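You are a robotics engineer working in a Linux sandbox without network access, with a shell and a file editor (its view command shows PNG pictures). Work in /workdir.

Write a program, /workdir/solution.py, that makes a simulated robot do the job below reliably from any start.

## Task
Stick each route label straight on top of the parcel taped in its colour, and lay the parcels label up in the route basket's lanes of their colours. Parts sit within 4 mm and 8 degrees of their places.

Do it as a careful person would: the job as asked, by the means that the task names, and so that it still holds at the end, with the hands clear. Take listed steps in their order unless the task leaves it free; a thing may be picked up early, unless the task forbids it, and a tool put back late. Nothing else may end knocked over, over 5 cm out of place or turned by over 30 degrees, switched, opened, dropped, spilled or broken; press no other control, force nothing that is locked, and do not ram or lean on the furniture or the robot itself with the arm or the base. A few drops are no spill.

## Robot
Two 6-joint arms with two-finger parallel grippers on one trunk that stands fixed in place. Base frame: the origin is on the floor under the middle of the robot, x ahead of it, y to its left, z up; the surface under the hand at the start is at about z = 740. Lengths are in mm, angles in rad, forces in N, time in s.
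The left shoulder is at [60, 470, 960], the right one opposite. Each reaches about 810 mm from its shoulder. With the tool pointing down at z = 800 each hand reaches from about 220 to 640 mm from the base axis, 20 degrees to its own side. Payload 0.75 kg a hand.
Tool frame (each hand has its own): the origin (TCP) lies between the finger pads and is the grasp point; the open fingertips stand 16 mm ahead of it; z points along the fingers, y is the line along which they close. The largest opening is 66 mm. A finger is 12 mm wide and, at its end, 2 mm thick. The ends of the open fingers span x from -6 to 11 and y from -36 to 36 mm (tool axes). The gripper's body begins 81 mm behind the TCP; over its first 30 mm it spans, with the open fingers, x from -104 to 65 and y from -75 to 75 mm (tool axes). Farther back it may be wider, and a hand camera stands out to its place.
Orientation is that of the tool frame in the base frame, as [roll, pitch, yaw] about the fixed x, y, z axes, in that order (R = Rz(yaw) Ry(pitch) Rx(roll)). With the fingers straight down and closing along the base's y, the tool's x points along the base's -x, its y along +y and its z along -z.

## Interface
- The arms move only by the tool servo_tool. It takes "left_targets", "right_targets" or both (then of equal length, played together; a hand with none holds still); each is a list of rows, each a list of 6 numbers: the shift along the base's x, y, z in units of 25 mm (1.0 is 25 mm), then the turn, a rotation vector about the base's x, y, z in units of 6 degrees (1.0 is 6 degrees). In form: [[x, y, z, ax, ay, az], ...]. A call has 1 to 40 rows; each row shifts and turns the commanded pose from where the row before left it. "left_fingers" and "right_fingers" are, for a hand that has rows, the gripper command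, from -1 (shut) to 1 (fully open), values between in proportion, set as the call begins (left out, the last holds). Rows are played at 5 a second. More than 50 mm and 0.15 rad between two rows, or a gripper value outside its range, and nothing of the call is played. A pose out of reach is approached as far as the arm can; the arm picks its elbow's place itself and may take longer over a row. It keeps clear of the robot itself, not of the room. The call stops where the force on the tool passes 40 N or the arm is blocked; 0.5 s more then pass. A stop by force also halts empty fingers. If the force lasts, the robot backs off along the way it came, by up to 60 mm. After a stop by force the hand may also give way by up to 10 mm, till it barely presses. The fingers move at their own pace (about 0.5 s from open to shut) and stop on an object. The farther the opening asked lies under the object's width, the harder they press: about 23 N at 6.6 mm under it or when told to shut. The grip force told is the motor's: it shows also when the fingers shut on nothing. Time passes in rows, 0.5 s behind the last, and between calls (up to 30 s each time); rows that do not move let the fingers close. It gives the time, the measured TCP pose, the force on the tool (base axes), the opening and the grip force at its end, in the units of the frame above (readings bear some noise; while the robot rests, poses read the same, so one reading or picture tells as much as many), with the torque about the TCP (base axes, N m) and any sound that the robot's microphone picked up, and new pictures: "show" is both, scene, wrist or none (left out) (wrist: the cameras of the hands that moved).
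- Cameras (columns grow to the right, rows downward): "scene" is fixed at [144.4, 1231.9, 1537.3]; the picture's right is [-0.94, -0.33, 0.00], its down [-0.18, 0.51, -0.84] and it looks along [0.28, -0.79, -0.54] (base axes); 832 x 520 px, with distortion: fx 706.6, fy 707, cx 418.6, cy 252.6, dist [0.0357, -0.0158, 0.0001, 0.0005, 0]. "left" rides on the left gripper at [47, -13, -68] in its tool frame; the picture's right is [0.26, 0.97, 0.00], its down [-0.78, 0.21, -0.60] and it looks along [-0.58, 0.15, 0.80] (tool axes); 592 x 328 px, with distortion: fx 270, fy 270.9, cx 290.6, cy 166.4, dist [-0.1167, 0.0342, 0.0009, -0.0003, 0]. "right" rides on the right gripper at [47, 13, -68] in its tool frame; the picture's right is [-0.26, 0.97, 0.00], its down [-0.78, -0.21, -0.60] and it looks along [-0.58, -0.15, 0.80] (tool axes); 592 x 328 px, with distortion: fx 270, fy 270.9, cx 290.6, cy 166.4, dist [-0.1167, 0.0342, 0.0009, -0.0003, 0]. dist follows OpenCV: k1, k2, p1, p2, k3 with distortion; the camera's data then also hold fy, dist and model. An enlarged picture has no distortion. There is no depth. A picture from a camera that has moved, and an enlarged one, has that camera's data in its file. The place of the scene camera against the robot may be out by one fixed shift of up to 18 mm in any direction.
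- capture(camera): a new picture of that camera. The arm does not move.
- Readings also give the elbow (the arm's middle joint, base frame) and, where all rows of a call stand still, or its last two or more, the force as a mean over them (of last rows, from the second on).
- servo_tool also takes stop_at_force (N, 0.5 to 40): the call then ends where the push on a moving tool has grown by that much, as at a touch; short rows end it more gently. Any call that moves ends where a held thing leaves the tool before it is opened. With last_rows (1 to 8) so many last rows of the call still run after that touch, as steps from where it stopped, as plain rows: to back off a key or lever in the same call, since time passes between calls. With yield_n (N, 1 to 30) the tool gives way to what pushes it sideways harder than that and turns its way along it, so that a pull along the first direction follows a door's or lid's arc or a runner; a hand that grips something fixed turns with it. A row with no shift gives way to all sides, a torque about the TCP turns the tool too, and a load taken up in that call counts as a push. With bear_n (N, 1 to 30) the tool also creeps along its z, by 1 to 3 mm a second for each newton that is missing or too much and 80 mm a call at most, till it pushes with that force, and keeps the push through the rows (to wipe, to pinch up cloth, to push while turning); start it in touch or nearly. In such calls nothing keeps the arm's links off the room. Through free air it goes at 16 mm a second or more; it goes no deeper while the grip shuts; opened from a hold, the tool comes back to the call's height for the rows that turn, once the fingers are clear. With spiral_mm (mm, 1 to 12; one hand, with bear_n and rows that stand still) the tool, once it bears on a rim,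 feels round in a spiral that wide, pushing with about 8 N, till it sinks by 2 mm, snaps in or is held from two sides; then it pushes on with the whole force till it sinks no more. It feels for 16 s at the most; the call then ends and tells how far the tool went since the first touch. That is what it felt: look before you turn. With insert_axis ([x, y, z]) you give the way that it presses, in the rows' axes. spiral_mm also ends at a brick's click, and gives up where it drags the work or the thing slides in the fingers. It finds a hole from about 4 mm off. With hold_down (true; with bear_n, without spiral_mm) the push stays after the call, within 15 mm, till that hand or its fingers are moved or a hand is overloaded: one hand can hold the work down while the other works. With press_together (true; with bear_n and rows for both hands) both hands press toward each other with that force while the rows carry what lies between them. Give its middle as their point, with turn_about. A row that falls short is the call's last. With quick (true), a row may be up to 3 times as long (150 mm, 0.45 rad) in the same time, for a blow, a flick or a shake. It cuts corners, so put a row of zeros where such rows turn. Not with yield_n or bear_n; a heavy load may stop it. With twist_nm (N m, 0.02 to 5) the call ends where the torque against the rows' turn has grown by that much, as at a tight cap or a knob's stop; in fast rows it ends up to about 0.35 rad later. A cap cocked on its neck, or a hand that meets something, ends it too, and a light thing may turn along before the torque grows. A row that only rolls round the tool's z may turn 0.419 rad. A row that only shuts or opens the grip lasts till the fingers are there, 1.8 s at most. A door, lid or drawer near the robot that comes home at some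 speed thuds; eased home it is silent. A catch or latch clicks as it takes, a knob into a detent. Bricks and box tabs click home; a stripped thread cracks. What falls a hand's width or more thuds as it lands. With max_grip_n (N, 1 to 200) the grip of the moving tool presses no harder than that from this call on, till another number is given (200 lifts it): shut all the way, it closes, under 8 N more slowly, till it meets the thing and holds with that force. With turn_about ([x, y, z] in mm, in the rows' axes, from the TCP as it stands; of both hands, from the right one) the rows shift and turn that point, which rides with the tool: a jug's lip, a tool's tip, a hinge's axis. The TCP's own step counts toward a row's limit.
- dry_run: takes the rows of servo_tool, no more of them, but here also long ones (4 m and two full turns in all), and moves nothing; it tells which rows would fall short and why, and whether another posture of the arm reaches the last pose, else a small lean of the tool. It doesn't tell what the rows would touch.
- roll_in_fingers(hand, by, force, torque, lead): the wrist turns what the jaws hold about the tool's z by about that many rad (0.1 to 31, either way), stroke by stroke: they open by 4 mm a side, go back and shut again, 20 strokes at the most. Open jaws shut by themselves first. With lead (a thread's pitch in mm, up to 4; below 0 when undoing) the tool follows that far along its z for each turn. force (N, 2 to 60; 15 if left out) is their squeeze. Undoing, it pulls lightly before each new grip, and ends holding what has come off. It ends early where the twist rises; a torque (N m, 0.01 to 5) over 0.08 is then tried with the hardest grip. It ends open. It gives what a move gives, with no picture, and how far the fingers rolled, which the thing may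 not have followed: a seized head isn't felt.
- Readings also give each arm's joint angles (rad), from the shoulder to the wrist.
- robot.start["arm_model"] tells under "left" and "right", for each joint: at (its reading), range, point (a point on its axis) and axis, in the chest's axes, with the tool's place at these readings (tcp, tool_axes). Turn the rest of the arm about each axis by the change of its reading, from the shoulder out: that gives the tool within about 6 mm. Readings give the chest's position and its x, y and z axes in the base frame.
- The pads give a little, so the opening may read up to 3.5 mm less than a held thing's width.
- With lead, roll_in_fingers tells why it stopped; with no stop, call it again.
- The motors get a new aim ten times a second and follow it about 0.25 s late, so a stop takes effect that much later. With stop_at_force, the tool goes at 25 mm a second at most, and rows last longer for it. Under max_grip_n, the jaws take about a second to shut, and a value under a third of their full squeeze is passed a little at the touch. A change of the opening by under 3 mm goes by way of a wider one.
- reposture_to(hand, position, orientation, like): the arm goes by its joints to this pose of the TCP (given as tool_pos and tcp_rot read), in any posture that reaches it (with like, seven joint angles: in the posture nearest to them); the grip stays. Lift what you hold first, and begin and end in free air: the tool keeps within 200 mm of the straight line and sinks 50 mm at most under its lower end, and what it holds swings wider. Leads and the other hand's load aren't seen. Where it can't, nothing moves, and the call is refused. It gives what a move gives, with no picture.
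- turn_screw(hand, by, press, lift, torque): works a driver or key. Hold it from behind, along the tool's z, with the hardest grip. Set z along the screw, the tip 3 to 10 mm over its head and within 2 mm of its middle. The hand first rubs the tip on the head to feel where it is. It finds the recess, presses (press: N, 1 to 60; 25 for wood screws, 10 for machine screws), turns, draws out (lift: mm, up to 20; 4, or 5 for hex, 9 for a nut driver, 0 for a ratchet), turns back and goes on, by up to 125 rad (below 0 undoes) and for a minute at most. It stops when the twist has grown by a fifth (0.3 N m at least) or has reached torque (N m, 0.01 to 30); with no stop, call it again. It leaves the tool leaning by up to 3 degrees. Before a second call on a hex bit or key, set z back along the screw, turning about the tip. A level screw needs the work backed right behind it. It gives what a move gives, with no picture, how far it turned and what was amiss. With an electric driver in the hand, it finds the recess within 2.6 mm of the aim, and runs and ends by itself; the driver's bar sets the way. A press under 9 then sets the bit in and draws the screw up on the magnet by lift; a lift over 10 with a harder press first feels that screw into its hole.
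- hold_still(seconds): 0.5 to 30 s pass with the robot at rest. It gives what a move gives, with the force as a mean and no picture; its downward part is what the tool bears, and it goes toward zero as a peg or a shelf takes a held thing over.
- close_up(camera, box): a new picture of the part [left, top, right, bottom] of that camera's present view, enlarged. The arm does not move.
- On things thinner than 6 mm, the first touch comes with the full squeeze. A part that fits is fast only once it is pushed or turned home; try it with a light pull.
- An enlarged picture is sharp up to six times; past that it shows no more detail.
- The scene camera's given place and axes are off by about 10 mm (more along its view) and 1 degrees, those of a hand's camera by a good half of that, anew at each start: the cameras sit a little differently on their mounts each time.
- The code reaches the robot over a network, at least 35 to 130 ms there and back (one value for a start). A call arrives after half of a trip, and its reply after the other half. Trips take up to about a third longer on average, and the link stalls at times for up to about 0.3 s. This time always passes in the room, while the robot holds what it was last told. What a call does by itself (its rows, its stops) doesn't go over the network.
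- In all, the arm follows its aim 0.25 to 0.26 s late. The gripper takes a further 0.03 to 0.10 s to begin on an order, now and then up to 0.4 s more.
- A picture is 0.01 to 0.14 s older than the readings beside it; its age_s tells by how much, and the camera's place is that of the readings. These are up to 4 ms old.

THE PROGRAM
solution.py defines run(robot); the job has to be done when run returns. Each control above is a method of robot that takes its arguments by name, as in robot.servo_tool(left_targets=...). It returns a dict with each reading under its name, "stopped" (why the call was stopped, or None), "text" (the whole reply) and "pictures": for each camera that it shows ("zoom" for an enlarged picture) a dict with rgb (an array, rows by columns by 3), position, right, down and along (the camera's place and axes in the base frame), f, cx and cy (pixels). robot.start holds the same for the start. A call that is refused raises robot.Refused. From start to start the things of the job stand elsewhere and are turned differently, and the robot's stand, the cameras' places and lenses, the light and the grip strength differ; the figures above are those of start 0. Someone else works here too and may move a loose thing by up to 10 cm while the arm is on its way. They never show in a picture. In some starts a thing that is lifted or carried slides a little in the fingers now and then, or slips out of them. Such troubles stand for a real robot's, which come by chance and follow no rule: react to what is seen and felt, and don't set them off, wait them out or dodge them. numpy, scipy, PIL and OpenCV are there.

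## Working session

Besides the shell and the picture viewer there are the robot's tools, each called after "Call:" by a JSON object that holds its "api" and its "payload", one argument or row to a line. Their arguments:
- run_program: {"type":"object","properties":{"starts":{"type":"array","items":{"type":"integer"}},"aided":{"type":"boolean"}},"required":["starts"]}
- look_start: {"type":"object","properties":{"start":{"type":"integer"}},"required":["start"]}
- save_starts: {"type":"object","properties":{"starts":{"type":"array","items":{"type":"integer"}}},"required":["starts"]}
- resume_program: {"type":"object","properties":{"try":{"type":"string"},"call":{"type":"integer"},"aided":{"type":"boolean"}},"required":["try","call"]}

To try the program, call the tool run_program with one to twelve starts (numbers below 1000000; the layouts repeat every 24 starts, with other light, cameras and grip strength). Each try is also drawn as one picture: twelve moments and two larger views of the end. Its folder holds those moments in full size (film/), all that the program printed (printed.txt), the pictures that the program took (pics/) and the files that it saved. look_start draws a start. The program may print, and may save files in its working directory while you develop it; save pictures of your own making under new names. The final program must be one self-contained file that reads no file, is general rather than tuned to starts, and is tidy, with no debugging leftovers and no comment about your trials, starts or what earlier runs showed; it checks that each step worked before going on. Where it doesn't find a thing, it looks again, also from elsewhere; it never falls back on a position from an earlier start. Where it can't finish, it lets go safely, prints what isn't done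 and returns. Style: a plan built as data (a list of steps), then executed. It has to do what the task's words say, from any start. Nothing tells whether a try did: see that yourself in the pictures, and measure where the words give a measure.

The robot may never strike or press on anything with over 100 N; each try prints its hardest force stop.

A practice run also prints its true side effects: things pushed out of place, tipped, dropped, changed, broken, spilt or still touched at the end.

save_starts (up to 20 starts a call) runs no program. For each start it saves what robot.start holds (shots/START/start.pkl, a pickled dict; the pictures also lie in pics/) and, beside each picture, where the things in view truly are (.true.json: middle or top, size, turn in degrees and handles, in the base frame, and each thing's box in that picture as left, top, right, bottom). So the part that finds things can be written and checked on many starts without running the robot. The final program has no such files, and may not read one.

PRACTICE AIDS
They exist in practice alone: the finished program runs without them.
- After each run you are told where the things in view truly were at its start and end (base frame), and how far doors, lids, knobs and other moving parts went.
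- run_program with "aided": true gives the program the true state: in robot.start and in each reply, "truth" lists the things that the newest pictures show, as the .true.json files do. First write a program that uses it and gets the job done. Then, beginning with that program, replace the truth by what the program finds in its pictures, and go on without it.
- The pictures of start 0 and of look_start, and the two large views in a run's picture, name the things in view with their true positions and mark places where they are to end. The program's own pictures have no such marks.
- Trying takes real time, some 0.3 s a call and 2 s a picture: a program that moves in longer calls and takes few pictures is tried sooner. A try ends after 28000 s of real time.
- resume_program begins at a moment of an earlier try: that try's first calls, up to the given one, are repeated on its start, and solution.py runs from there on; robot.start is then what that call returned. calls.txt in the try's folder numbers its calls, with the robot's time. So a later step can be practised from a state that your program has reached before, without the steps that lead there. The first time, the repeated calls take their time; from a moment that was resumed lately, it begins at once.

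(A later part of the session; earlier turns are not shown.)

```bash
cd /workdir; wc -l src/*.py; cat dev/b.sh; cat src/g_run.py
```

```text
  145 src/a_geom.py
  307 src/b_vision.py
  174 src/c_models.py
   80 src/d_find.py
  447 src/e_hands.py
  633 src/f_job.py
   47 src/g_run.py
 1833 total
#!/bin/bash
# b.sh [experiment]: build solution.py
cd /workdir; for f in src/[a-z]_*.py; do cat $f; echo; echo; done | cat -s > /tmp/core.py
python3 - "$@" <<'P'
import sys,re,glob
s="\n\n\n".join(open(f).read().strip("\n") for f in sorted(glob.glob('/workdir/src/[a-z]_*.py')))+"\n"
if sys.argv[1:]: s+=open('/workdir/dev/hook.py').read()+open(f'/workdir/dev/{sys.argv[1]}.py').read()
compile(s,'s','exec'); open('/workdir/solution.py','w').write(s); print(len(s.splitlines()),'lines')
P
# ---------------------------------------------------------------- the plan

ATTEMPTS = 5
PER_PARCEL = ("fetch", "peel", "stick", "smooth", "file")


def execute(job, plan):
    """Work through (step, *arguments)s, trying again after trouble; gives the reason if a step
    never works."""
    troubles, at, reason = collections.Counter(), 0, None
    while at < len(plan):
        step, *arguments = plan[at]
        try:
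            if reason:
                job.recover()
            getattr(job, step)(*arguments)
            at, reason = at + 1, None
        except (Trouble, job.robot.Refused) as trouble:
            reason = f"{step}: {trouble}"
            troubles[step] += 1
            if troubles[step] == ATTEMPTS:
                return reason
            at -= getattr(trouble, "back", 0)
    return None


def run(robot):
    job, undone = Job(robot), {}
    reason = execute(job, [("survey",)])
    if reason:
        print(f"No parcel is done ({reason}).")
        return
    colours = job.order()
    plan = [(colour, [(step, colour) for step in PER_PARCEL]) for colour in colours]
    plan += [(colour, [("inspect", colour)]) for colour in colours]
    for colour, steps in plan:
        reason = colour not in undone and execute(job, steps)
        if reason:
            undone[colour] = reason
            execute(job, [("let_go",)])
            if STOP_EARLY: break
    execute(job, [("retire",)])
    for colour, place in job.stuck.items():
        if misfit(place) > TOLERANCE:
            undone.setdefault(colour, "its label is not straight on its middle")
    for colour, reason in undone.items():
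        print(f"The {colour} parcel is not done ({reason}).")
```

```bash
cd /workdir; cat src/a_geom.py src/b_vision.py
```

```text
import collections
import copy
import functools
import itertools

import cv2
import numpy as np
from scipy.optimize import linear_sum_assignment
from scipy.spatial.distance import cdist
from scipy.spatial.transform import Rotation

# ---------------------------------------------------------------- the things of the job (mm)

TABLE = 740.0
TOLERANCE = 4.0
PARCELS = {  # length, width, height; listed in the order of the leaflet
    "red": (108, 56, 50), "yellow": (104, 54, 42), "green": (110, 57, 56),
    "purple": (106, 55, 46), "orange": (102, 56, 53)}
TAPE_WIDTH = 24.0
LABEL = (78.0, 46.0)
BAND = (18.8, 37.0, 21.0)   # a label's colour band: from x, to x, half width
BAND_MIDDLE = (BAND[0] + BAND[1]) / 2
LINER = 75.4                # height of the labels on their dispenser
LABEL_PITCH = 61.0
LANE_PITCH = 74.0
RIM, SIGN, FLOOR = 44.0, 94.0, 4.0   # heights of the basket's rim, sign and floor
PAINT = {
    "red": (205, 45, 40), "yellow": (225, 190, 35), "green": (40, 135, 65),
    "purple": (115, 55, 165), "orange": (230, 118, 35), "card": (145, 112, 66),
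    "blue": (22, 38, 140), "white": (225, 228, 232), "liner": (172, 200, 220),
    "dark": (48, 52, 57), "table": (145, 148, 152)}
HUES = {  # hue and its tolerance (degrees), colourfulness against the bench's grey, purity in shade
    "red": (0, 6, 0.5, 0.8), "orange": (12, 6, 0.7, 0.88), "yellow": (33, 10, 1.1, 0.93),
    "green": (128, 14, 0.22, 0.7), "purple": (268, 20, 0.3, 0.7), "blue": (235, 10, 0.1, 0.9)}

# ---------------------------------------------------------------- geometry

UP = np.array([0.0, 0.0, 1.0])
SIDE = {"left": 1, "right": -1}
TIP = 16.0   # from the TCP to the fingertips
OPEN = 66    # the fingers' largest opening


def unit(v):
    v = np.asarray(v, float)
    return v / np.maximum(np.linalg.norm(v, axis=-1, keepdims=True), 1e-9)


def frame(at=(0, 0, 0), turn=(0, 0, 0)):
    """A 4 x 4 pose from a place and a rotation vector in degrees."""
    T = np.eye(4)
    T[:3, :3] = Rotation.from_rotvec(turn, degrees=True).as_matrix()
    T[:3, 3] = at
    return T


def planar(x, y, z, yaw):
    return frame((x, y, z), (0, 0, yaw))


def apply(T, points):
    return np.asarray(points, float) @ T[:3, :3].T + T[:3, 3]


def inverse(T):
    return np.linalg.inv(T)


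def yaw_of(T):
    return np.degrees(np.arctan2(T[1, 0], T[0, 0]))


def wrap(angle, period=360.0):
    return (angle + period / 2) % period - period / 2


def turn_of(R):
    return Rotation.from_matrix(R[:3, :3]).as_rotvec(degrees=True)


def nudged(T, step, pivot=None):
    """T turned by step[3:] (degrees, base axes) about the pivot and shifted by step[:3]."""
    pivot = T[:3, 3] if pivot is None else pivot
    return frame(pivot + step[:3], step[3:]) @ frame(-pivot) @ T


def shifted(T, by):
    return frame(by) @ T


def between(A, B):
    """The step for nudged() that takes pose A to pose B."""
    return np.r_[B[:3, 3] - A[:3, 3], turn_of(B[:3, :3] @ A[:3, :3].T)]


def apart(A, B):
    """How far two poses lie apart, in mm or in fifths of a degree."""
    step = between(A, B)
    return max(np.linalg.norm(step[:3]), 5 * np.linalg.norm(step[3:]))


def pointing(at, heading, lean=0.0):
    """The tool with its fingers down, tipped by lean toward heading, closing across it."""
    return planar(*at, heading) @ frame(turn=(0, -lean, 0)) @ frame(turn=(0, 180, 0))


def shoulder(hand):
    return np.array([60.0, 470 * SIDE[hand], 960])


def joints_for(hand, T, branch):
    """The joint angles for a tool pose and how far they stay from their limits (rad).
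    branch is the sign of the wrist's bend."""
    side = -SIDE[hand]
    wrist = T[:3, 3] - 200 * T[:3, 2] - shoulder(hand)
    upper, fore, offset = np.hypot(59.5, 300), 300.0, np.arctan2(59.5, 300)
    bend = (wrist @ wrist - upper ** 2 - fore ** 2) / (2 * upper * fore)
    if abs(bend) >= 1:
        return None, 1 - abs(bend) - 0.2
    bend, waist = np.arccos(bend), np.arctan2(wrist[1], wrist[0])
    lift = (np.arctan2(np.hypot(*wrist[:2]), wrist[2]) - offset
            - np.arctan2(fore * np.sin(bend), upper + fore * np.cos(bend)))
    M = Rotation.from_euler("ZY", (waist, lift + bend + offset)).as_matrix().T @ T[:3, :3]
    roll = np.arctan2(branch * M[1, 2], branch * M[0, 2])
    pitch = branch * np.arccos(np.clip(M[2, 2], -1, 1))
    spin = np.arctan2(branch * M[2, 1], -branch * M[2, 0])
    q = np.array([side * waist, lift, 0, bend + offset, side * roll, pitch, side * spin])
    twist = (3.05 - max(abs(roll), abs(spin))) * abs(np.sin(pitch))   # a straight wrist spins fast
    return q, min(1.22 - lift, bend - 0.2, 3.1 - q[3], 2.19 - pitch, pitch + 1.83, abs(pitch) - 0.1, twist)


def pose_for(hand, joints):
    """The tool pose at these joint angles."""
    waist, lift, _, elbow, roll, pitch, spin = np.degrees(joints)
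    side = -SIDE[hand]
    return (planar(*shoulder(hand), side * waist) @ frame(turn=(0, lift, 0))
            @ frame((59.5, 0, 300), (0, elbow, 0)) @ planar(0, 0, 300, side * roll)
            @ frame(turn=(0, pitch, 0)) @ planar(0, 0, 200, side * spin))


def box(x, y, z):
    """A solid from three (low, high) pairs."""
    return np.array([x, y, z], float).T


# ---------------------------------------------------------------- pictures

def features(rgb):
    """Log brightness and two log colour ratios: their steps ignore gain and colour cast."""
    r, g, b = np.moveaxis(np.log(np.asarray(rgb, np.float32) + 12), -1, 0)
    return np.stack([(r + g + b) / 3, r - g, (r + g) / 2 - b], -1)


def smoothed(rgb):
    return cv2.GaussianBlur(features(rgb), (0, 0), 0.8)


def contrast(inside, outside, brightness=0.0):
    """Weights that score the feature step from one paint to another as 1."""
    step = features(PAINT[inside]) - features(PAINT[outside])
    weights = step * (brightness, 1, 1)
    return weights / (weights @ step)


class View:
    """One picture with its camera. pose has the picture's right, down and along as axes."""

    def __init__(self, picture):
        self.rgb = picture["rgb"]
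        self.size = np.array(self.rgb.shape[1::-1])
        self.image = smoothed(self.rgb)
        self.focal = np.array([picture["f"], picture.get("fy", picture["f"])])
        self.centre = np.array([picture["cx"], picture["cy"]])
        self.dist = np.asarray(picture.get("dist", np.zeros(5)), float)
        self.pose = frame(picture["position"])
        axes = np.column_stack([picture[k] for k in ("right", "down", "along")])
        self.pose[:3, :3] = Rotation.from_matrix(axes).as_matrix()
        self.pivot = self.pose[:3, 3].copy()
        self.doubt = np.array([12, 12, 12, 1, 1, 1], float)
        self.hidden = np.zeros(self.rgb.shape[:2], np.uint8)

    def project(self, points):
        """Pixels and depths of points."""
        c = (points - self.pose[:3, 3]) @ self.pose[:3, :3]
        depth = np.maximum(c[..., 2], 1.0)
        x, y = c[..., 0] / depth, c[..., 1] / depth
        if self.dist.any():
            k1, k2, p1, p2 = self.dist[:4]
            r2 = np.minimum(x * x + y * y, 4.0)
            gain = 1 + k1 * r2 + k2 * r2 * r2
            x, y = (x * gain + 2 * p1 * x * y + p2 * (r2 + 2 * x * x),
                    y * gain + 2 * p2 * x * y + p1 * (r2 + 2 * y * y))
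        return np.stack([x, y], -1) * self.focal + self.centre, depth

    def onto_level(self, pixels, z):
        """Where the rays through pixels meet the level z."""
        flat = (np.asarray(pixels, float) - self.centre) / self.focal
        flat = cv2.undistortPoints(flat.reshape(-1, 1, 2), np.eye(3), self.dist).reshape(-1, 2)
        rays = np.c_[flat, np.ones(len(flat))] @ self.pose[:3, :3].T
        eye = self.pose[:3, 3]
        return eye + rays * ((z - eye[2]) / np.minimum(rays[:, 2:], -1e-3))

    def shows(self, pixels):
        inside = ((pixels > 3) & (pixels < self.size - 4)).all(-1)
        at = np.clip(pixels, 0, self.size - 1).astype(int)
        return inside & (self.hidden[at[..., 1], at[..., 0]] == 0)

    def sample(self, pixels):
        """Features at an (n, m, 2) array of pixels."""
        return cv2.remap(self.image, pixels.astype(np.float32), None, cv2.INTER_LINEAR,
                         borderMode=cv2.BORDER_REPLICATE)

    def hide(self, points, margin=3):
        """Mark the outline of a convex body as hidden."""
        pixels, depth = self.project(points)
        if (depth > 8).sum() >= 3:
            hull = cv2.convexHull(np.clip(pixels[depth > 8], -4000, 4000).astype(np.int32))
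            cv2.fillConvexPoly(self.hidden, hull, 1)
            cv2.polylines(self.hidden, [hull], True, 1, 2 * margin + 1)

    def tints(self):
        """Hue, saturation and value in linear light, balanced on the grey parts of the picture.
        Glare on the tape adds white, which changes neither hue nor saturation times value."""
        linear = (cv2.GaussianBlur(self.rgb.astype(np.float32), (0, 0), 0.7) / 255) ** 2.2
        light = self.image[..., 0]
        grey = (np.linalg.norm(self.image[..., 1:], axis=-1) < 0.3) & (light > np.median(light))
        white = np.median(linear[grey], axis=0) if grey.any() else np.float32(0.25)
        return cv2.cvtColor(linear / white, cv2.COLOR_RGB2HSV)

    def painted(self, paint, pixel=None):
        """Which pixels, or whether one, has a paint. Yellow has the hue of card, but is purer
        or stronger."""
        tints = self.tints if pixel is None else self.tints[round(pixel[1]), round(pixel[0])]
        (hue, tolerance, least, pure), (h, s, v) = HUES[paint], np.moveaxis(tints, -1, 0)
        strong = (s * v > least) | ((s > pure) & (s * v > least / 2))
        return (np.abs(wrap(h - hue)) < tolerance) & strong & (s > 0.25)

    def blobs(self, paint):
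        """The pixels of each patch of a paint, the largest first."""
        mask = (self.painted(paint) & (self.hidden == 0)).astype(np.uint8)
        mask = cv2.morphologyEx(mask, cv2.MORPH_OPEN, np.ones((2, 2)))
        count, marks, stats, _ = cv2.connectedComponentsWithStats(mask)
        order = sorted(range(1, count), key=lambda i: -stats[i, cv2.CC_STAT_AREA])
        return [np.argwhere(marks == i)[:, ::-1] for i in order[:12] if stats[i, cv2.CC_STAT_AREA] >= 8]


# ---------------------------------------------------------------- shapes as coloured edges

def edge(a, b, out, weights, faces=(), radius=0.0, room=4.0, spacing=5.0, fine=False):
    """Samples along an edge from a to b. out points from its inside paint to its outside one;
    room is how wide both paints are at least. With one face normal the edge shows while that
    face does; with two it is an outline, rounded by radius, and shows while just one of them
    does. Fine edges repeat too closely to be sought from afar."""
    a, b = np.asarray(a, float), np.asarray(b, float)
    count = max(1, round(np.linalg.norm(b - a) / spacing))
    normals = list(faces) + [(0, 0, 0)] * (2 - len(faces))
    row = np.r_[unit(b - a), unit(out), weights, normals[0], normals[1], radius, room, fine]
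    return np.c_[a + np.outer((np.arange(count) + 0.5) / count, b - a), np.tile(row, (count, 1))]


def patch(middle, half_u, half_v, weights, trim=0.85, **options):
    """The four edges of a painted rectangle that faces along half_u x half_v."""
    middle, u, v = (np.asarray(p, float) for p in (middle, half_u, half_v))
    return [edge(middle + a - trim * b, middle + a + trim * b, a, weights,
                 [unit(np.cross(u, v))], **options) for a, b in ((u, v), (-u, v), (v, u), (-v, u))]


UNSURE = np.array([30, 30, 0, 0, 0, 10.0])
KNOWN = np.array([1.5, 1.5, 0, 0, 0, 1.2])
FIRM = np.array([0.3, 0.3, 0, 0, 0, 0.15])


class Thing:
    """A rigid shape: its pose, how unsure that is (mm, degrees), its edges, its solids, and
    marks (paint, point) by whose colours it is told from its like."""

    def __init__(self, name, pose, edges=(), solids=(), marks=(), doubt=UNSURE):
        self.name, self.pose, self.solids, self.marks = name, pose, list(solids), list(marks)
        self.edges = np.vstack([np.zeros((0, 21)), *edges])
        self.doubt = np.array(doubt, float)
        self.match, self.found, self.sought = 0.0, 0, 0

    @property
    def at(self):
        return self.pose[:3, 3]

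    def guessed_at(self, pose):
        guess = copy.copy(self)
        guess.pose, guess.doubt = pose, UNSURE
        return guess

    def hides(self, eye, points, pose=None):
        """Which of the points lie behind this thing, seen from the eye."""
        back = inverse(self.pose if pose is None else pose)
        eye, rays = apply(back, eye), (points - eye) @ back[:3, :3].T
        rays = np.where(np.abs(rays) < 1e-6, 1e-6, rays)
        hidden = np.zeros(len(points), bool)
        for solid in self.solids:
            cuts = (solid[:, None] - eye) / rays
            enter, leave = cuts.min(0).max(-1), cuts.max(0).min(-1)
            hidden |= (enter < leave) & (leave > 0) & ((1 - enter) * np.linalg.norm(rays, axis=-1) > 11)
        return hidden

    def rate(self, hits, across, fine):
        """Note how many edge samples were found, and their share along the weaker direction."""
        self.found, self.sought = int(hits.sum()), len(hits)
        share, endwise = self.found / max(self.sought, 1), np.abs(across @ self.pose[:3, 1]) < 0.6
        self.match = min((hits[group].sum() + 4 * share) / (group.sum() + 4)
                         for group in (endwise & ~fine, ~endwise & ~fine))

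    @property
    def fits(self):
        """Glare or shade may take some edges away, as long as most of them are there."""
        return self.found >= 12 and self.match > (0.35 if self.found > 0.7 * self.sought else 0.5)

    def has_its_colours(self, view, others=()):
        points = apply(self.pose, [point for _, point in self.marks])
        pixels = view.project(points)[0]
        seen = view.shows(pixels)
        for other in [self, *others]:
            seen &= ~other.hides(view.pose[:3, 3], points)
        right = [view.painted(paint, pixel) for (paint, _), pixel, ok in zip(self.marks, pixels, seen) if ok]
        return len(right) > 0 and np.mean(right) > 0.45

    def outline(self, view, others=(), pose=None):
        """The edge samples that face the camera: points, outward directions across the line
        of sight, weights, room and fineness."""
        pose = self.pose if pose is None else pose
        eye, e = apply(inverse(pose), view.pose[:3, 3]), self.edges
        sight = unit(eye - e[:, :3])
        first, second = (sight * e[:, 12:15]).sum(1), (sight * e[:, 15:18]).sum(1)
        seen = np.where(e[:, 15:18].any(1), first * second < 0,
                        (first > 0.2) | ~e[:, 12:15].any(1))
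        across = np.cross(e[:, 3:6], sight)
        seen &= np.linalg.norm(across, axis=1) > 0.3
        across = unit(across) * np.sign((across * e[:, 6:9]).sum(1))[:, None]
        points = apply(pose, e[:, :3] + across * e[:, 18:19])
        eye, rounded = view.pose[:3, 3], e[:, 18] > 0
        seen &= ~self.hides(eye, points, pose)
        for other in others:
            if other.name != self.name:
                alike = self.name in PARCELS and other.name in PARCELS   # card does not show against card
                seen &= ~other.hides(eye, points + 2 * (points - eye) * (alike & rounded)[:, None])
        slant = np.where(rounded, 1.0, np.abs((across * e[:, 6:9]).sum(1)))
        return (points[seen], across[seen] @ pose[:3, :3].T, e[seen, 9:12], (e[:, 19] * slant)[seen],
                e[seen, 20] > 0)


def moved(edges, T):
    e = np.vstack(edges).copy()
    e[:, :3] = apply(T, e[:, :3])
    for k in (3, 6, 12, 15):
        e[:, k:k + 3] = e[:, k:k + 3] @ T[:3, :3].T
    return e


# ---------------------------------------------------------------- fitting shapes to a picture

def search(view, thing, reach, turns, others=(), step=4.0):
    """Move a thing to the level shift and the turn (a yaw or a rotation vector) at which its
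    edges match the picture best."""
    grid = np.arange(-round(reach / step), round(reach / step) + 1) * step
    shifts = np.array([(x, y, 0) for x in grid for y in grid if np.hypot(x, y) <= reach + 1])
    best, best_pose = 0.0, thing.pose
    for turn in turns:
        pose = nudged(thing.pose, np.r_[0, 0, 0, turn * (UP if np.ndim(turn) == 0 else 1)])
        points, across, weights, _, fine = thing.outline(view, others, pose)
        pick = np.flatnonzero(~fine & (view.shows(view.project(points)[0]) | (reach > 60)))
        stride = len(pick) // 160 + 1
        pick = pick[::stride]
        if not len(pick):
            continue
        inner, outer = (view.project(shifts[:, None] + points[pick] + k * 0.8 * step * across[pick])[0]
                        for k in (-1, 1))
        scores = ((view.sample(inner) - view.sample(outer)) * weights[pick]).sum(-1)
        total = stride * (np.clip(scores, -0.5, 0.8) * (view.shows(inner) & view.shows(outer))).sum(1)
        if total.max() > best:
            best, best_pose = total.max(), shifted(pose, shifts[total.argmax()])
    thing.pose = best_pose


def find_edges(view, thing, others, reach):
    """Look across each visible edge sample, reach mm to either side. Gives the samples' points,
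    outward directions, fineness and scales (pixels a mm), and the offsets found (mm or nan)."""
    points, across, weights, room, fine = thing.outline(view, others)
    pixels, depth = view.project(points)
    normals = view.project(points + across)[0] - pixels
    keep = view.shows(pixels) & (depth > 20) & ~(fine & (reach > 3.5))
    points, across, weights, room, fine, pixels, normals = (
        a[keep] for a in (points, across, weights, room, fine, pixels, normals))
    scale = np.linalg.norm(normals, axis=1)
    if not len(points):
        return points, across, fine, scale, scale
    span = np.maximum(reach * scale, 2.5)
    ticks = np.linspace(-1, 1, 41)
    line = pixels[:, None] + unit(normals)[:, None] * np.outer(span, ticks)[..., None]
    gap = unit(normals) * np.clip(np.minimum(0.5 * room * scale, 0.2 * span), 1.3, None)[:, None]
    inner, outer = line - gap[:, None], line + gap[:, None]
    score = ((view.sample(inner) - view.sample(outer)) * weights[:, None]).sum(-1)
    score *= view.shows(inner) & view.shows(outer)
    peak = (np.clip(score, 0, None) * np.exp(-0.7 * ticks ** 2)).argmax(1)
    rows = np.arange(len(peak))
    strength = score[rows, peak]
    near = np.abs(ticks - ticks[peak, None]) * span[:, None] <= 2 * np.linalg.norm(gap, axis=1)[:, None]
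    mass = np.clip(score - 0.6 * strength[:, None], 0, None) * near
    offset = (mass * ticks).sum(1) / np.maximum(mass.sum(1), 1e-9) * span / scale
    offset[(strength < 0.22) | (np.abs(ticks[peak]) == 1)] = np.nan
    return points, across, fine, scale, offset


def fit(view, things, others=(), reaches=(7, 5, 3.5, 2.5, 2, 2)):
    """Adjust the camera and the things together, each within its doubt, so that the things'
    edges lie on those of the picture. Each thing gets the share and count of edges matched."""
    bodies = [view, *things]
    doubts = np.concatenate([body.doubt for body in bodies])
    free, total = doubts > 0, np.zeros(len(doubts))
    for reach in reaches:
        rows, offsets, noises = [np.zeros((0, len(doubts)))], [np.zeros(0)], [np.zeros(0)]
        for k, thing in enumerate(things, 1):
            points, across, fine, scale, offset = find_edges(view, thing, [*things, *others], reach)
            noise = np.hypot(0.35, 0.5 / scale)
            thing.rate(np.abs(offset) < 2.5 * noise, across, fine)
            got = ~np.isnan(offset)
            points, across, row = points[got], across[got], np.zeros((got.sum(), len(doubts)))
            for index, sign, pivot in ((0, -1, view.pivot), (k, 1, thing.at)):
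                row[:, 6 * index:6 * index + 6] = sign * np.c_[across, np.radians(np.cross(points - pivot, across))]
            rows.append(row), offsets.append(offset[got]), noises.append(noise[got])
        J, offset, noise = np.vstack(rows)[:, free], np.concatenate(offsets), np.concatenate(noises)
        prior, step = 1 / doubts[free] ** 2, np.zeros(free.sum())
        for tolerance in np.geomspace(reach, 0.25 * reach, 5):
            miss = (offset - J @ step) / np.maximum(tolerance, 1.5 * noise)
            weight = 1 / (1 + miss ** 2) ** 2 / (2.5 * np.maximum(noise, 0.12 * reach)) ** 2
            normal = J.T @ (J * weight[:, None]) + np.diag(prior)
            step = np.linalg.solve(normal, J.T @ (weight * offset) - prior * total[free])
        steps = np.zeros(len(doubts))
        steps[free] = step
        total += steps
        view.pose = nudged(view.pose, steps[:6], view.pivot)
        view.pivot = view.pivot + steps[:3]
        for k, thing in enumerate(things, 1):
            thing.pose = nudged(thing.pose, steps[6 * k:6 * k + 6])



def fit_anew(view, things, others=()):
    """Seek fitted things once more nearby, in case they have caught on the wrong edges."""
    doubtful = [thing for thing in things if thing.match < 0.8]
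    for thing in doubtful:
        search(view, thing, 14, [0], [*things, *others], step=2)
    if doubtful:
        fit(view, things, others, (3.5, 2.5, 2, 2))
```

```bash
cd /workdir; cat src/c_models.py src/d_find.py
```

```text
# ---------------------------------------------------------------- the shapes of the job

def band_edges(colour):
    """A label's colour band, in the label's frame: x runs from the tab toward the band."""
    start, end, half = BAND
    return patch((BAND_MIDDLE, 0, 0), ((end - start) / 2, 0, 0), (0, half, 0),
                 contrast(colour, "white", 0.3), room=2.5, spacing=4)


def band_marks(colour):
    return [(colour, (BAND_MIDDLE, y, 0)) for y in (-14, -7, 0, 7, 14)]


def make_label(colour, pose, flat_from=-LABEL[0] / 2):
    """A label on a parcel, as far as it lies flat."""
    x, y, white = LABEL[0] / 2, LABEL[1] / 2, contrast("white", "card", 1.0)
    edges = band_edges(colour) + [edge((flat_from + 2, s * y, 0), (x - 2, s * y, 0), (0, s, 0), white,
                                       [UP], room=2, spacing=4, fine=True) for s in (1, -1)]
    edges += [edge((end, 2 - y, 0), (end, y - 2, 0), (end, 0, 0), white, [UP], room=2, spacing=4, fine=True)
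              for end in (x, -x) if end >= flat_from]
    return Thing(colour + " label", pose, edges, [box((-x, x), (-y, y), (-0.2, 0))], band_marks(colour))


def make_parcel(colour, pose, covered=False, label=None):
    """A parcel about the middle of its top, x along its tape. A label may cover the tape; label
    is its pose on the parcel once that is known."""
    length, width, height = PARCELS[colour]
    radius, tape, bare = 2.0, TAPE_WIDTH / 2, 44 * covered
    half, middle = np.array([length, width, height]) / 2 - radius, np.array([0, 0, -height / 2])
    card, axes, edges = contrast("card", "table"), np.eye(3), []
    for along, (i, j) in ((0, (1, 2)), (1, (0, 2)), (2, (0, 1))):
        for si, sj in itertools.product((1, -1), repeat=2):
            faces = (si * axes[i], sj * axes[j])
            line, reach = middle + half * (faces[0] + faces[1]), half[along] - 2
            spans = [(-reach, -tape - 2), (tape + 2, reach)] if along == 1 else [(-reach, reach)]
            edges += [edge(line + a * axes[along], line + b * axes[along], faces[0] + faces[1], card,
                           faces, radius, 3.5 if covered else 5, 3 if along == 1 else 5) for a, b in spans]
    for sx in (1, -1):
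        edges.append(edge((sx * half[0], 2 - tape, -radius), (sx * half[0], tape - 2, -radius), (sx, 0, 1),
                          contrast(colour, "table"), [(sx, 0, 0), UP], radius, 5, 3))
    weights = contrast(colour, "card", 1.0 if colour in ("yellow", "orange") else 0.3)
    marks = [(colour, (x, 0, 0)) for x in np.linspace(-47, 47, 11) if abs(x) >= bare]
    for sx, sy in itertools.product((1, -1), repeat=2):
        x, y = sx * length / 2, sy * tape
        edges.append(edge((sx * bare, y, 0), (x - 2 * sx, y, 0), (0, sy, 0), weights, [UP], room=8))
        edges.append(edge((x, y, -3), (x, y, -0.55 * height), (0, sy, 0), weights, [(sx, 0, 0)], room=8))
    if label is not None:
        stuck = make_label(colour, label)
        edges.append(moved([stuck.edges], label))
        marks += [(colour, apply(label, point)) for _, point in stuck.marks]
    solid = box((-length / 2, length / 2), (-width / 2, width / 2), (-height, 0))
    parcel = Thing(colour, pose, edges, [solid], marks)
    parcel.covered = covered
    return parcel


def lane_offset(colour):
    return (2 - list(PARCELS).index(colour)) * LANE_PITCH


def make_basket(pose):
    """The basket about the middle of its underside, x toward its sign."""
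    edges, blue, dividers = [], contrast("blue", "table"), np.arange(-1.5, 2) * LANE_PITCH
    corner = [(54 + 20 * np.cos(a), 176.4 + 20 * np.sin(a)) for a in np.radians([0, 30, 60, 90])]
    for sx, sy in itertools.product((1, -1), repeat=2):
        ring = np.array([(74, 0), *corner, (0, 196.4)]) * (sx, sy)
        for a, b in zip(ring, ring[1:]):
            out = unit(np.cross((*(b - a), 0), UP)) * sx * sy
            edges.append(edge((*a, 38.7), (*b, 38.7), out, blue, [UP, out - 0.35 * UP], 4.4, room=8,
                              spacing=8 if a[0] == b[0] else 4))
        edges.append(edge((62 * sx, 0, 1), (62 * sx, 170 * sy, 1), (sx, 0, -1), blue,
                          [(sx, 0, -0.35)], room=8, spacing=12, fine=True))
    for x, z, out, face in ((67.5, RIM, (-1, 0, -1), (-1, 0, 0)), (67.5, SIGN, (-1, 0, 1), (1, 0, 0))):
        edges.append(edge((x, -170, z), (x, 170, z), out, contrast("white", "blue"), [face], spacing=12))
    for colour in PARCELS:
        edges += patch((67.5, lane_offset(colour), 58.5), (0, 0, 9.9), (0, 30.5, 0),
                       contrast(colour, "white", 0.3))
    for x, y in itertools.product(np.arange(-3, 4, 2) * 11.63, np.arange(-10, 11) * 16.31):
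        if np.abs(y - dividers).min() > 7:
            edges += patch((x, y, 2), (4.4, 0, 0), (0, 4, 0), contrast("table", "blue"), room=3,
                           spacing=9, fine=True)
    walls = [box((-78, -64), (-200, 200), (0, RIM)), box((64, 78), (-200, 200), (0, RIM)),
             box((-78, 78), (-200, -186), (0, RIM)), box((-78, 78), (186, 200), (0, RIM)),
             box((67, 72), (-192, 192), (0, SIGN))]
    return Thing("basket", pose, edges, walls + [box((-66, 66), (y - 2, y + 2), (0, 30)) for y in dividers],
                 [("blue", (-73, y, RIM - 1)) for y in range(-160, 161, 40)])


def make_waiting_label(colour, pose):
    """A label on the dispenser, with its tab standing out over the bench."""
    tab, back, half = contrast("white", "table", 1.0), -LABEL[0] / 2, LABEL[1] / 2
    edges = band_edges(colour) + [
        edge((back, 2 - half, 0), (back, half - 2, 0), (-1, 0, 0), tab, [UP], room=2.5, spacing=3),
        *(edge((back + 2, s * half, 0), (-16, s * half, 0), (0, s, 0), tab, [UP], room=2, spacing=3)
          for s in (1, -1))]
    return Thing(colour + " label", pose, edges, [box((back, -14), (-half, half), (-1, 0))], band_marks(colour))


def make_dispenser(pose, slots):
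    """The dispenser about the middle of its row of labels, x away from their tabs.
    slots tells how far along y the label of each colour lies."""
    dark, liner = contrast("dark", "table", 1.0) * (1, 0, 0), contrast("liner", "dark", 1.0)
    labels = [make_waiting_label(colour, frame((0, y, 0))) for colour, y in slots.items()]
    edges = [moved([label.edges], label.pose) for label in labels]
    for y in np.arange(-150, 151, 5):
        if all(abs(y - slot) > LABEL[1] / 2 + 8 for slot in slots.values()):
            edges.append(edge((-7.5, y - 2, 0), (-7.5, y + 2, 0), (-1, 0, 0), liner, [UP], fine=True))
    edges += [edge((80.5, -150, -1.6), (80.5, 150, -1.6), (1, 0, 0), liner, [UP], room=3, spacing=10, fine=True),
              edge((-4, -148, -LINER), (-4, 148, -LINER), (-1, 0, -1), dark, [(-1, 0, 0)], spacing=12)]
    for s in (1, -1):
        edges += [edge((-5, 152 * s, 0), (76, 152 * s, 0), (0, s, 0), liner, [UP], room=3, spacing=10),
                  edge((0, 154 * s, -LINER), (80, 154 * s, -LINER), (0, s, -1), dark, [(0, s, 0)], spacing=12)]
        edges += [edge((x, 154 * s, 3 - LINER), (x, 154 * s, -8), (out, s, 0), dark,
                       [(out, 0, 0), (0, s, 0)], spacing=10) for x, out in ((-4, -1), (84, 1))]
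    solids = [box((-4, 84), (-154, 154), (-LINER, -1)), box((-14, -4), (-154, 154), (-6, -1))]
    solids += [label.solids[0] + label.at for label in labels]
    dispenser = Thing("dispenser", pose, edges, solids, [(c, (BAND_MIDDLE, y, 0)) for c, y in slots.items()])
    dispenser.slots = slots
    return dispenser


def make_fingers(width):
    """The edges of both fingers that the hand's own camera sees, in the tool frame."""
    edges, dark = [], contrast("dark", "table", 1.0) * (1, 0, 0)
    for s in (1, -1):
        outer, inner = np.array([7.3, s * (width / 2 + 2.5), TIP]), np.array([-2.3, s * width / 2, TIP])
        for start, slope, out in ((outer, np.array([0.21, 0.42 * s, -1]), (1, s, 0)),
                                  (inner, np.array([-0.35, 0.09 * s, -1]), (-1, -s, 0))):
            edges.append(edge(start + 1.5 * slope, start + 28 * slope, out, dark, spacing=1.5, room=3))
        edges.append(edge(inner + (1, 0, 0), inner + (8, 0, 0), (0, -s, 0.1), dark, spacing=0.8, room=3))
    return Thing("fingers", np.eye(4), edges, doubt=np.zeros(6))


def finger_section(width, side, back):
    """The corners of a finger's cross-section, so far back from its tip."""
    xs = (max(-2.3 - 0.38 * back, -30), min(7.3 + 0.25 * back, 27))
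    ys = (width / 2, width / 2 + min(2.5 + 0.43 * back, 30))
    return np.array([(x, side * y, TIP - back) for x in xs for y in ys])


HAND_BODY = [box((-43, 27), (-75, 75), (-97, -73)), box((-120, -30), (-22, 22), (-135, -93)),
             box((27, 65), (-30, 30), (-100, -68)), box((-35, 35), (-35, 35), (-230, -97))]


@functools.lru_cache(maxsize=None)
def hand_points(width):
    """Points all over a hand with its fingers that far open, in the tool frame."""
    points = []
    for side, back in itertools.product((1, -1), [0, 5, 10, 16, 23, 31, 40, 50, 62, 75]):
        corners = finger_section(width, side, back)
        points += [corners, (corners[:2] + corners[2:]) / 2]
    for low, high in HAND_BODY:
        grid = np.array(list(itertools.product(
            *(np.linspace(a, b, int((b - a) / 16) + 2) for a, b in zip(low, high)))))
        points.append(grid[((grid == low) | (grid == high)).sum(1) >= 2])
    return np.vstack(points)


def solid_points(solid, spacing=12.0):
    """Points along the edges of a solid."""
    grid = np.array(list(itertools.product(
        *(np.linspace(a, b, int((b - a) / spacing) + 2) for a, b in solid.T))))
    return grid[((grid == solid[0]) | (grid == solid[1])).sum(1) >= 2]


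def clearance(points, things):
    """How near the points come to any of the things (mm; below 0 inside one)."""
    least = 1000.0
    for thing in things:
        local = apply(inverse(thing.pose), points)
        for low, high in thing.solids:
            gaps = np.maximum(low - local, local - high)
            least = min(least, (np.linalg.norm(np.maximum(gaps, 0), axis=1) + np.minimum(gaps.max(1), 0)).min())
    return least
# ---------------------------------------------------------------- finding things anywhere in a picture

def on_bench(point):
    return 150 < point[0] < 850 and abs(point[1]) < 800


def spread_of(points):
    """The middle, the long way (degrees) and the length of level points."""
    middle, sides, turn = cv2.minAreaRect(points[:, :2].astype(np.float32))
    return np.array(middle), turn + 90 * (sides[1] > sides[0]), max(sides)


def parcel_guesses(view, colour):
    level = TABLE + PARCELS[colour][2]
    for blob in view.blobs(colour):
        middle, yaw, length = spread_of(view.onto_level(blob, level))
        if on_bench(middle) and 35 < length < 230:
            yield make_parcel(colour, planar(*middle, level, yaw)), 36, np.arange(-30, 31, 7.5)


def labelled_guesses(view, parcel):
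    """A label leaves too little of the tape to tell which way its parcel lies."""
    level = TABLE + PARCELS[parcel.name][2]
    for blob in view.blobs(parcel.name)[:6]:
        middle, _, length = spread_of(view.onto_level(blob, level))
        if on_bench(middle) and 15 < length < 120:
            yield parcel.guessed_at(planar(*middle, level, 0)), 64, np.arange(0, 360, 10)


def basket_guesses(view):
    for blob in view.blobs("blue")[:2]:
        middle, yaw, length = spread_of(view.onto_level(blob, TABLE + 30))
        if on_bench(middle) and length > 200:
            for turn, end in itertools.product((90, -90), (1, -1)):
                pose = planar(*middle, TABLE, yaw + turn) @ frame((0, end * (length / 2 - 200), 0))
                yield make_basket(pose), 40, np.arange(-12, 13, 2)


def dispenser_guesses(view):
    """Rows of five evenly spaced spots, one of each colour."""
    spots = [np.array([view.onto_level(blob, TABLE + LINER).mean(0) for blob in view.blobs(colour)])
             for colour in PARCELS]
    if not all(len(found) for found in spots):
        return
    offsets, rows = np.arange(2, -3, -1) * LABEL_PITCH, []
    for a, b in itertools.permutations(np.vstack(spots), 2):
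        if a[1] > b[1] and on_bench(a) and abs(np.linalg.norm(a - b) - 4 * LABEL_PITCH) < 24:
            misses = np.array([cdist(found, np.linspace(a, b, 5)).min(0) for found in spots])
            order = linear_sum_assignment(misses)
            pose = planar(*(a + b) / 2, np.degrees(np.arctan2(b[0] - a[0], a[1] - b[1])))
            rows.append((misses[order].max(), pose @ frame((-BAND_MIDDLE, 0, 0)), offsets[order[1]]))
    for miss, pose, slots in sorted(rows, key=lambda row: row[0])[:3]:
        if miss < 16:
            yield make_dispenser(pose, dict(zip(PARCELS, slots))), 12, (-3, 0, 3)


def label_guesses(view, label, dispenser):
    """Where a label may have shifted to on the dispenser, apart from the others."""
    taken = [apply(dispenser.pose, point) for _, point in dispenser.marks]
    for blob in view.blobs(label.marks[0][0])[:3]:
        band = view.onto_level(blob, label.at[2]).mean(0)
        if np.linalg.norm(band - label.at) < 110 and all(np.linalg.norm(band - at) > 30 for at in taken):
            for turn in range(-45, 46, 15):
                pose = planar(*band, yaw_of(label.pose) + turn) @ frame((-BAND_MIDDLE, 0, 0))
                yield label.guessed_at(pose), 16, (-5, 0, 5)


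def best_guess(view, guesses, others=()):
    """The guess that fits the picture best, if it fits well. The camera is left as it was."""
    fitted = []
    for thing, reach, turns in guesses:
        search(view, thing, reach, turns, others)
        seen_from = copy.copy(view)
        fit(seen_from, [thing], others)
        fit_anew(seen_from, [thing], others)
        if thing.match > 0.55 and thing.found >= 35 and thing.has_its_colours(seen_from, others):
            place = view.onto_level([seen_from.project(thing.at)[0]], thing.at[2])[0]
            thing.pose = shifted(thing.pose, place - thing.at)
            fitted.append(thing)
    return max(fitted, key=lambda thing: thing.match * thing.found, default=None)
```

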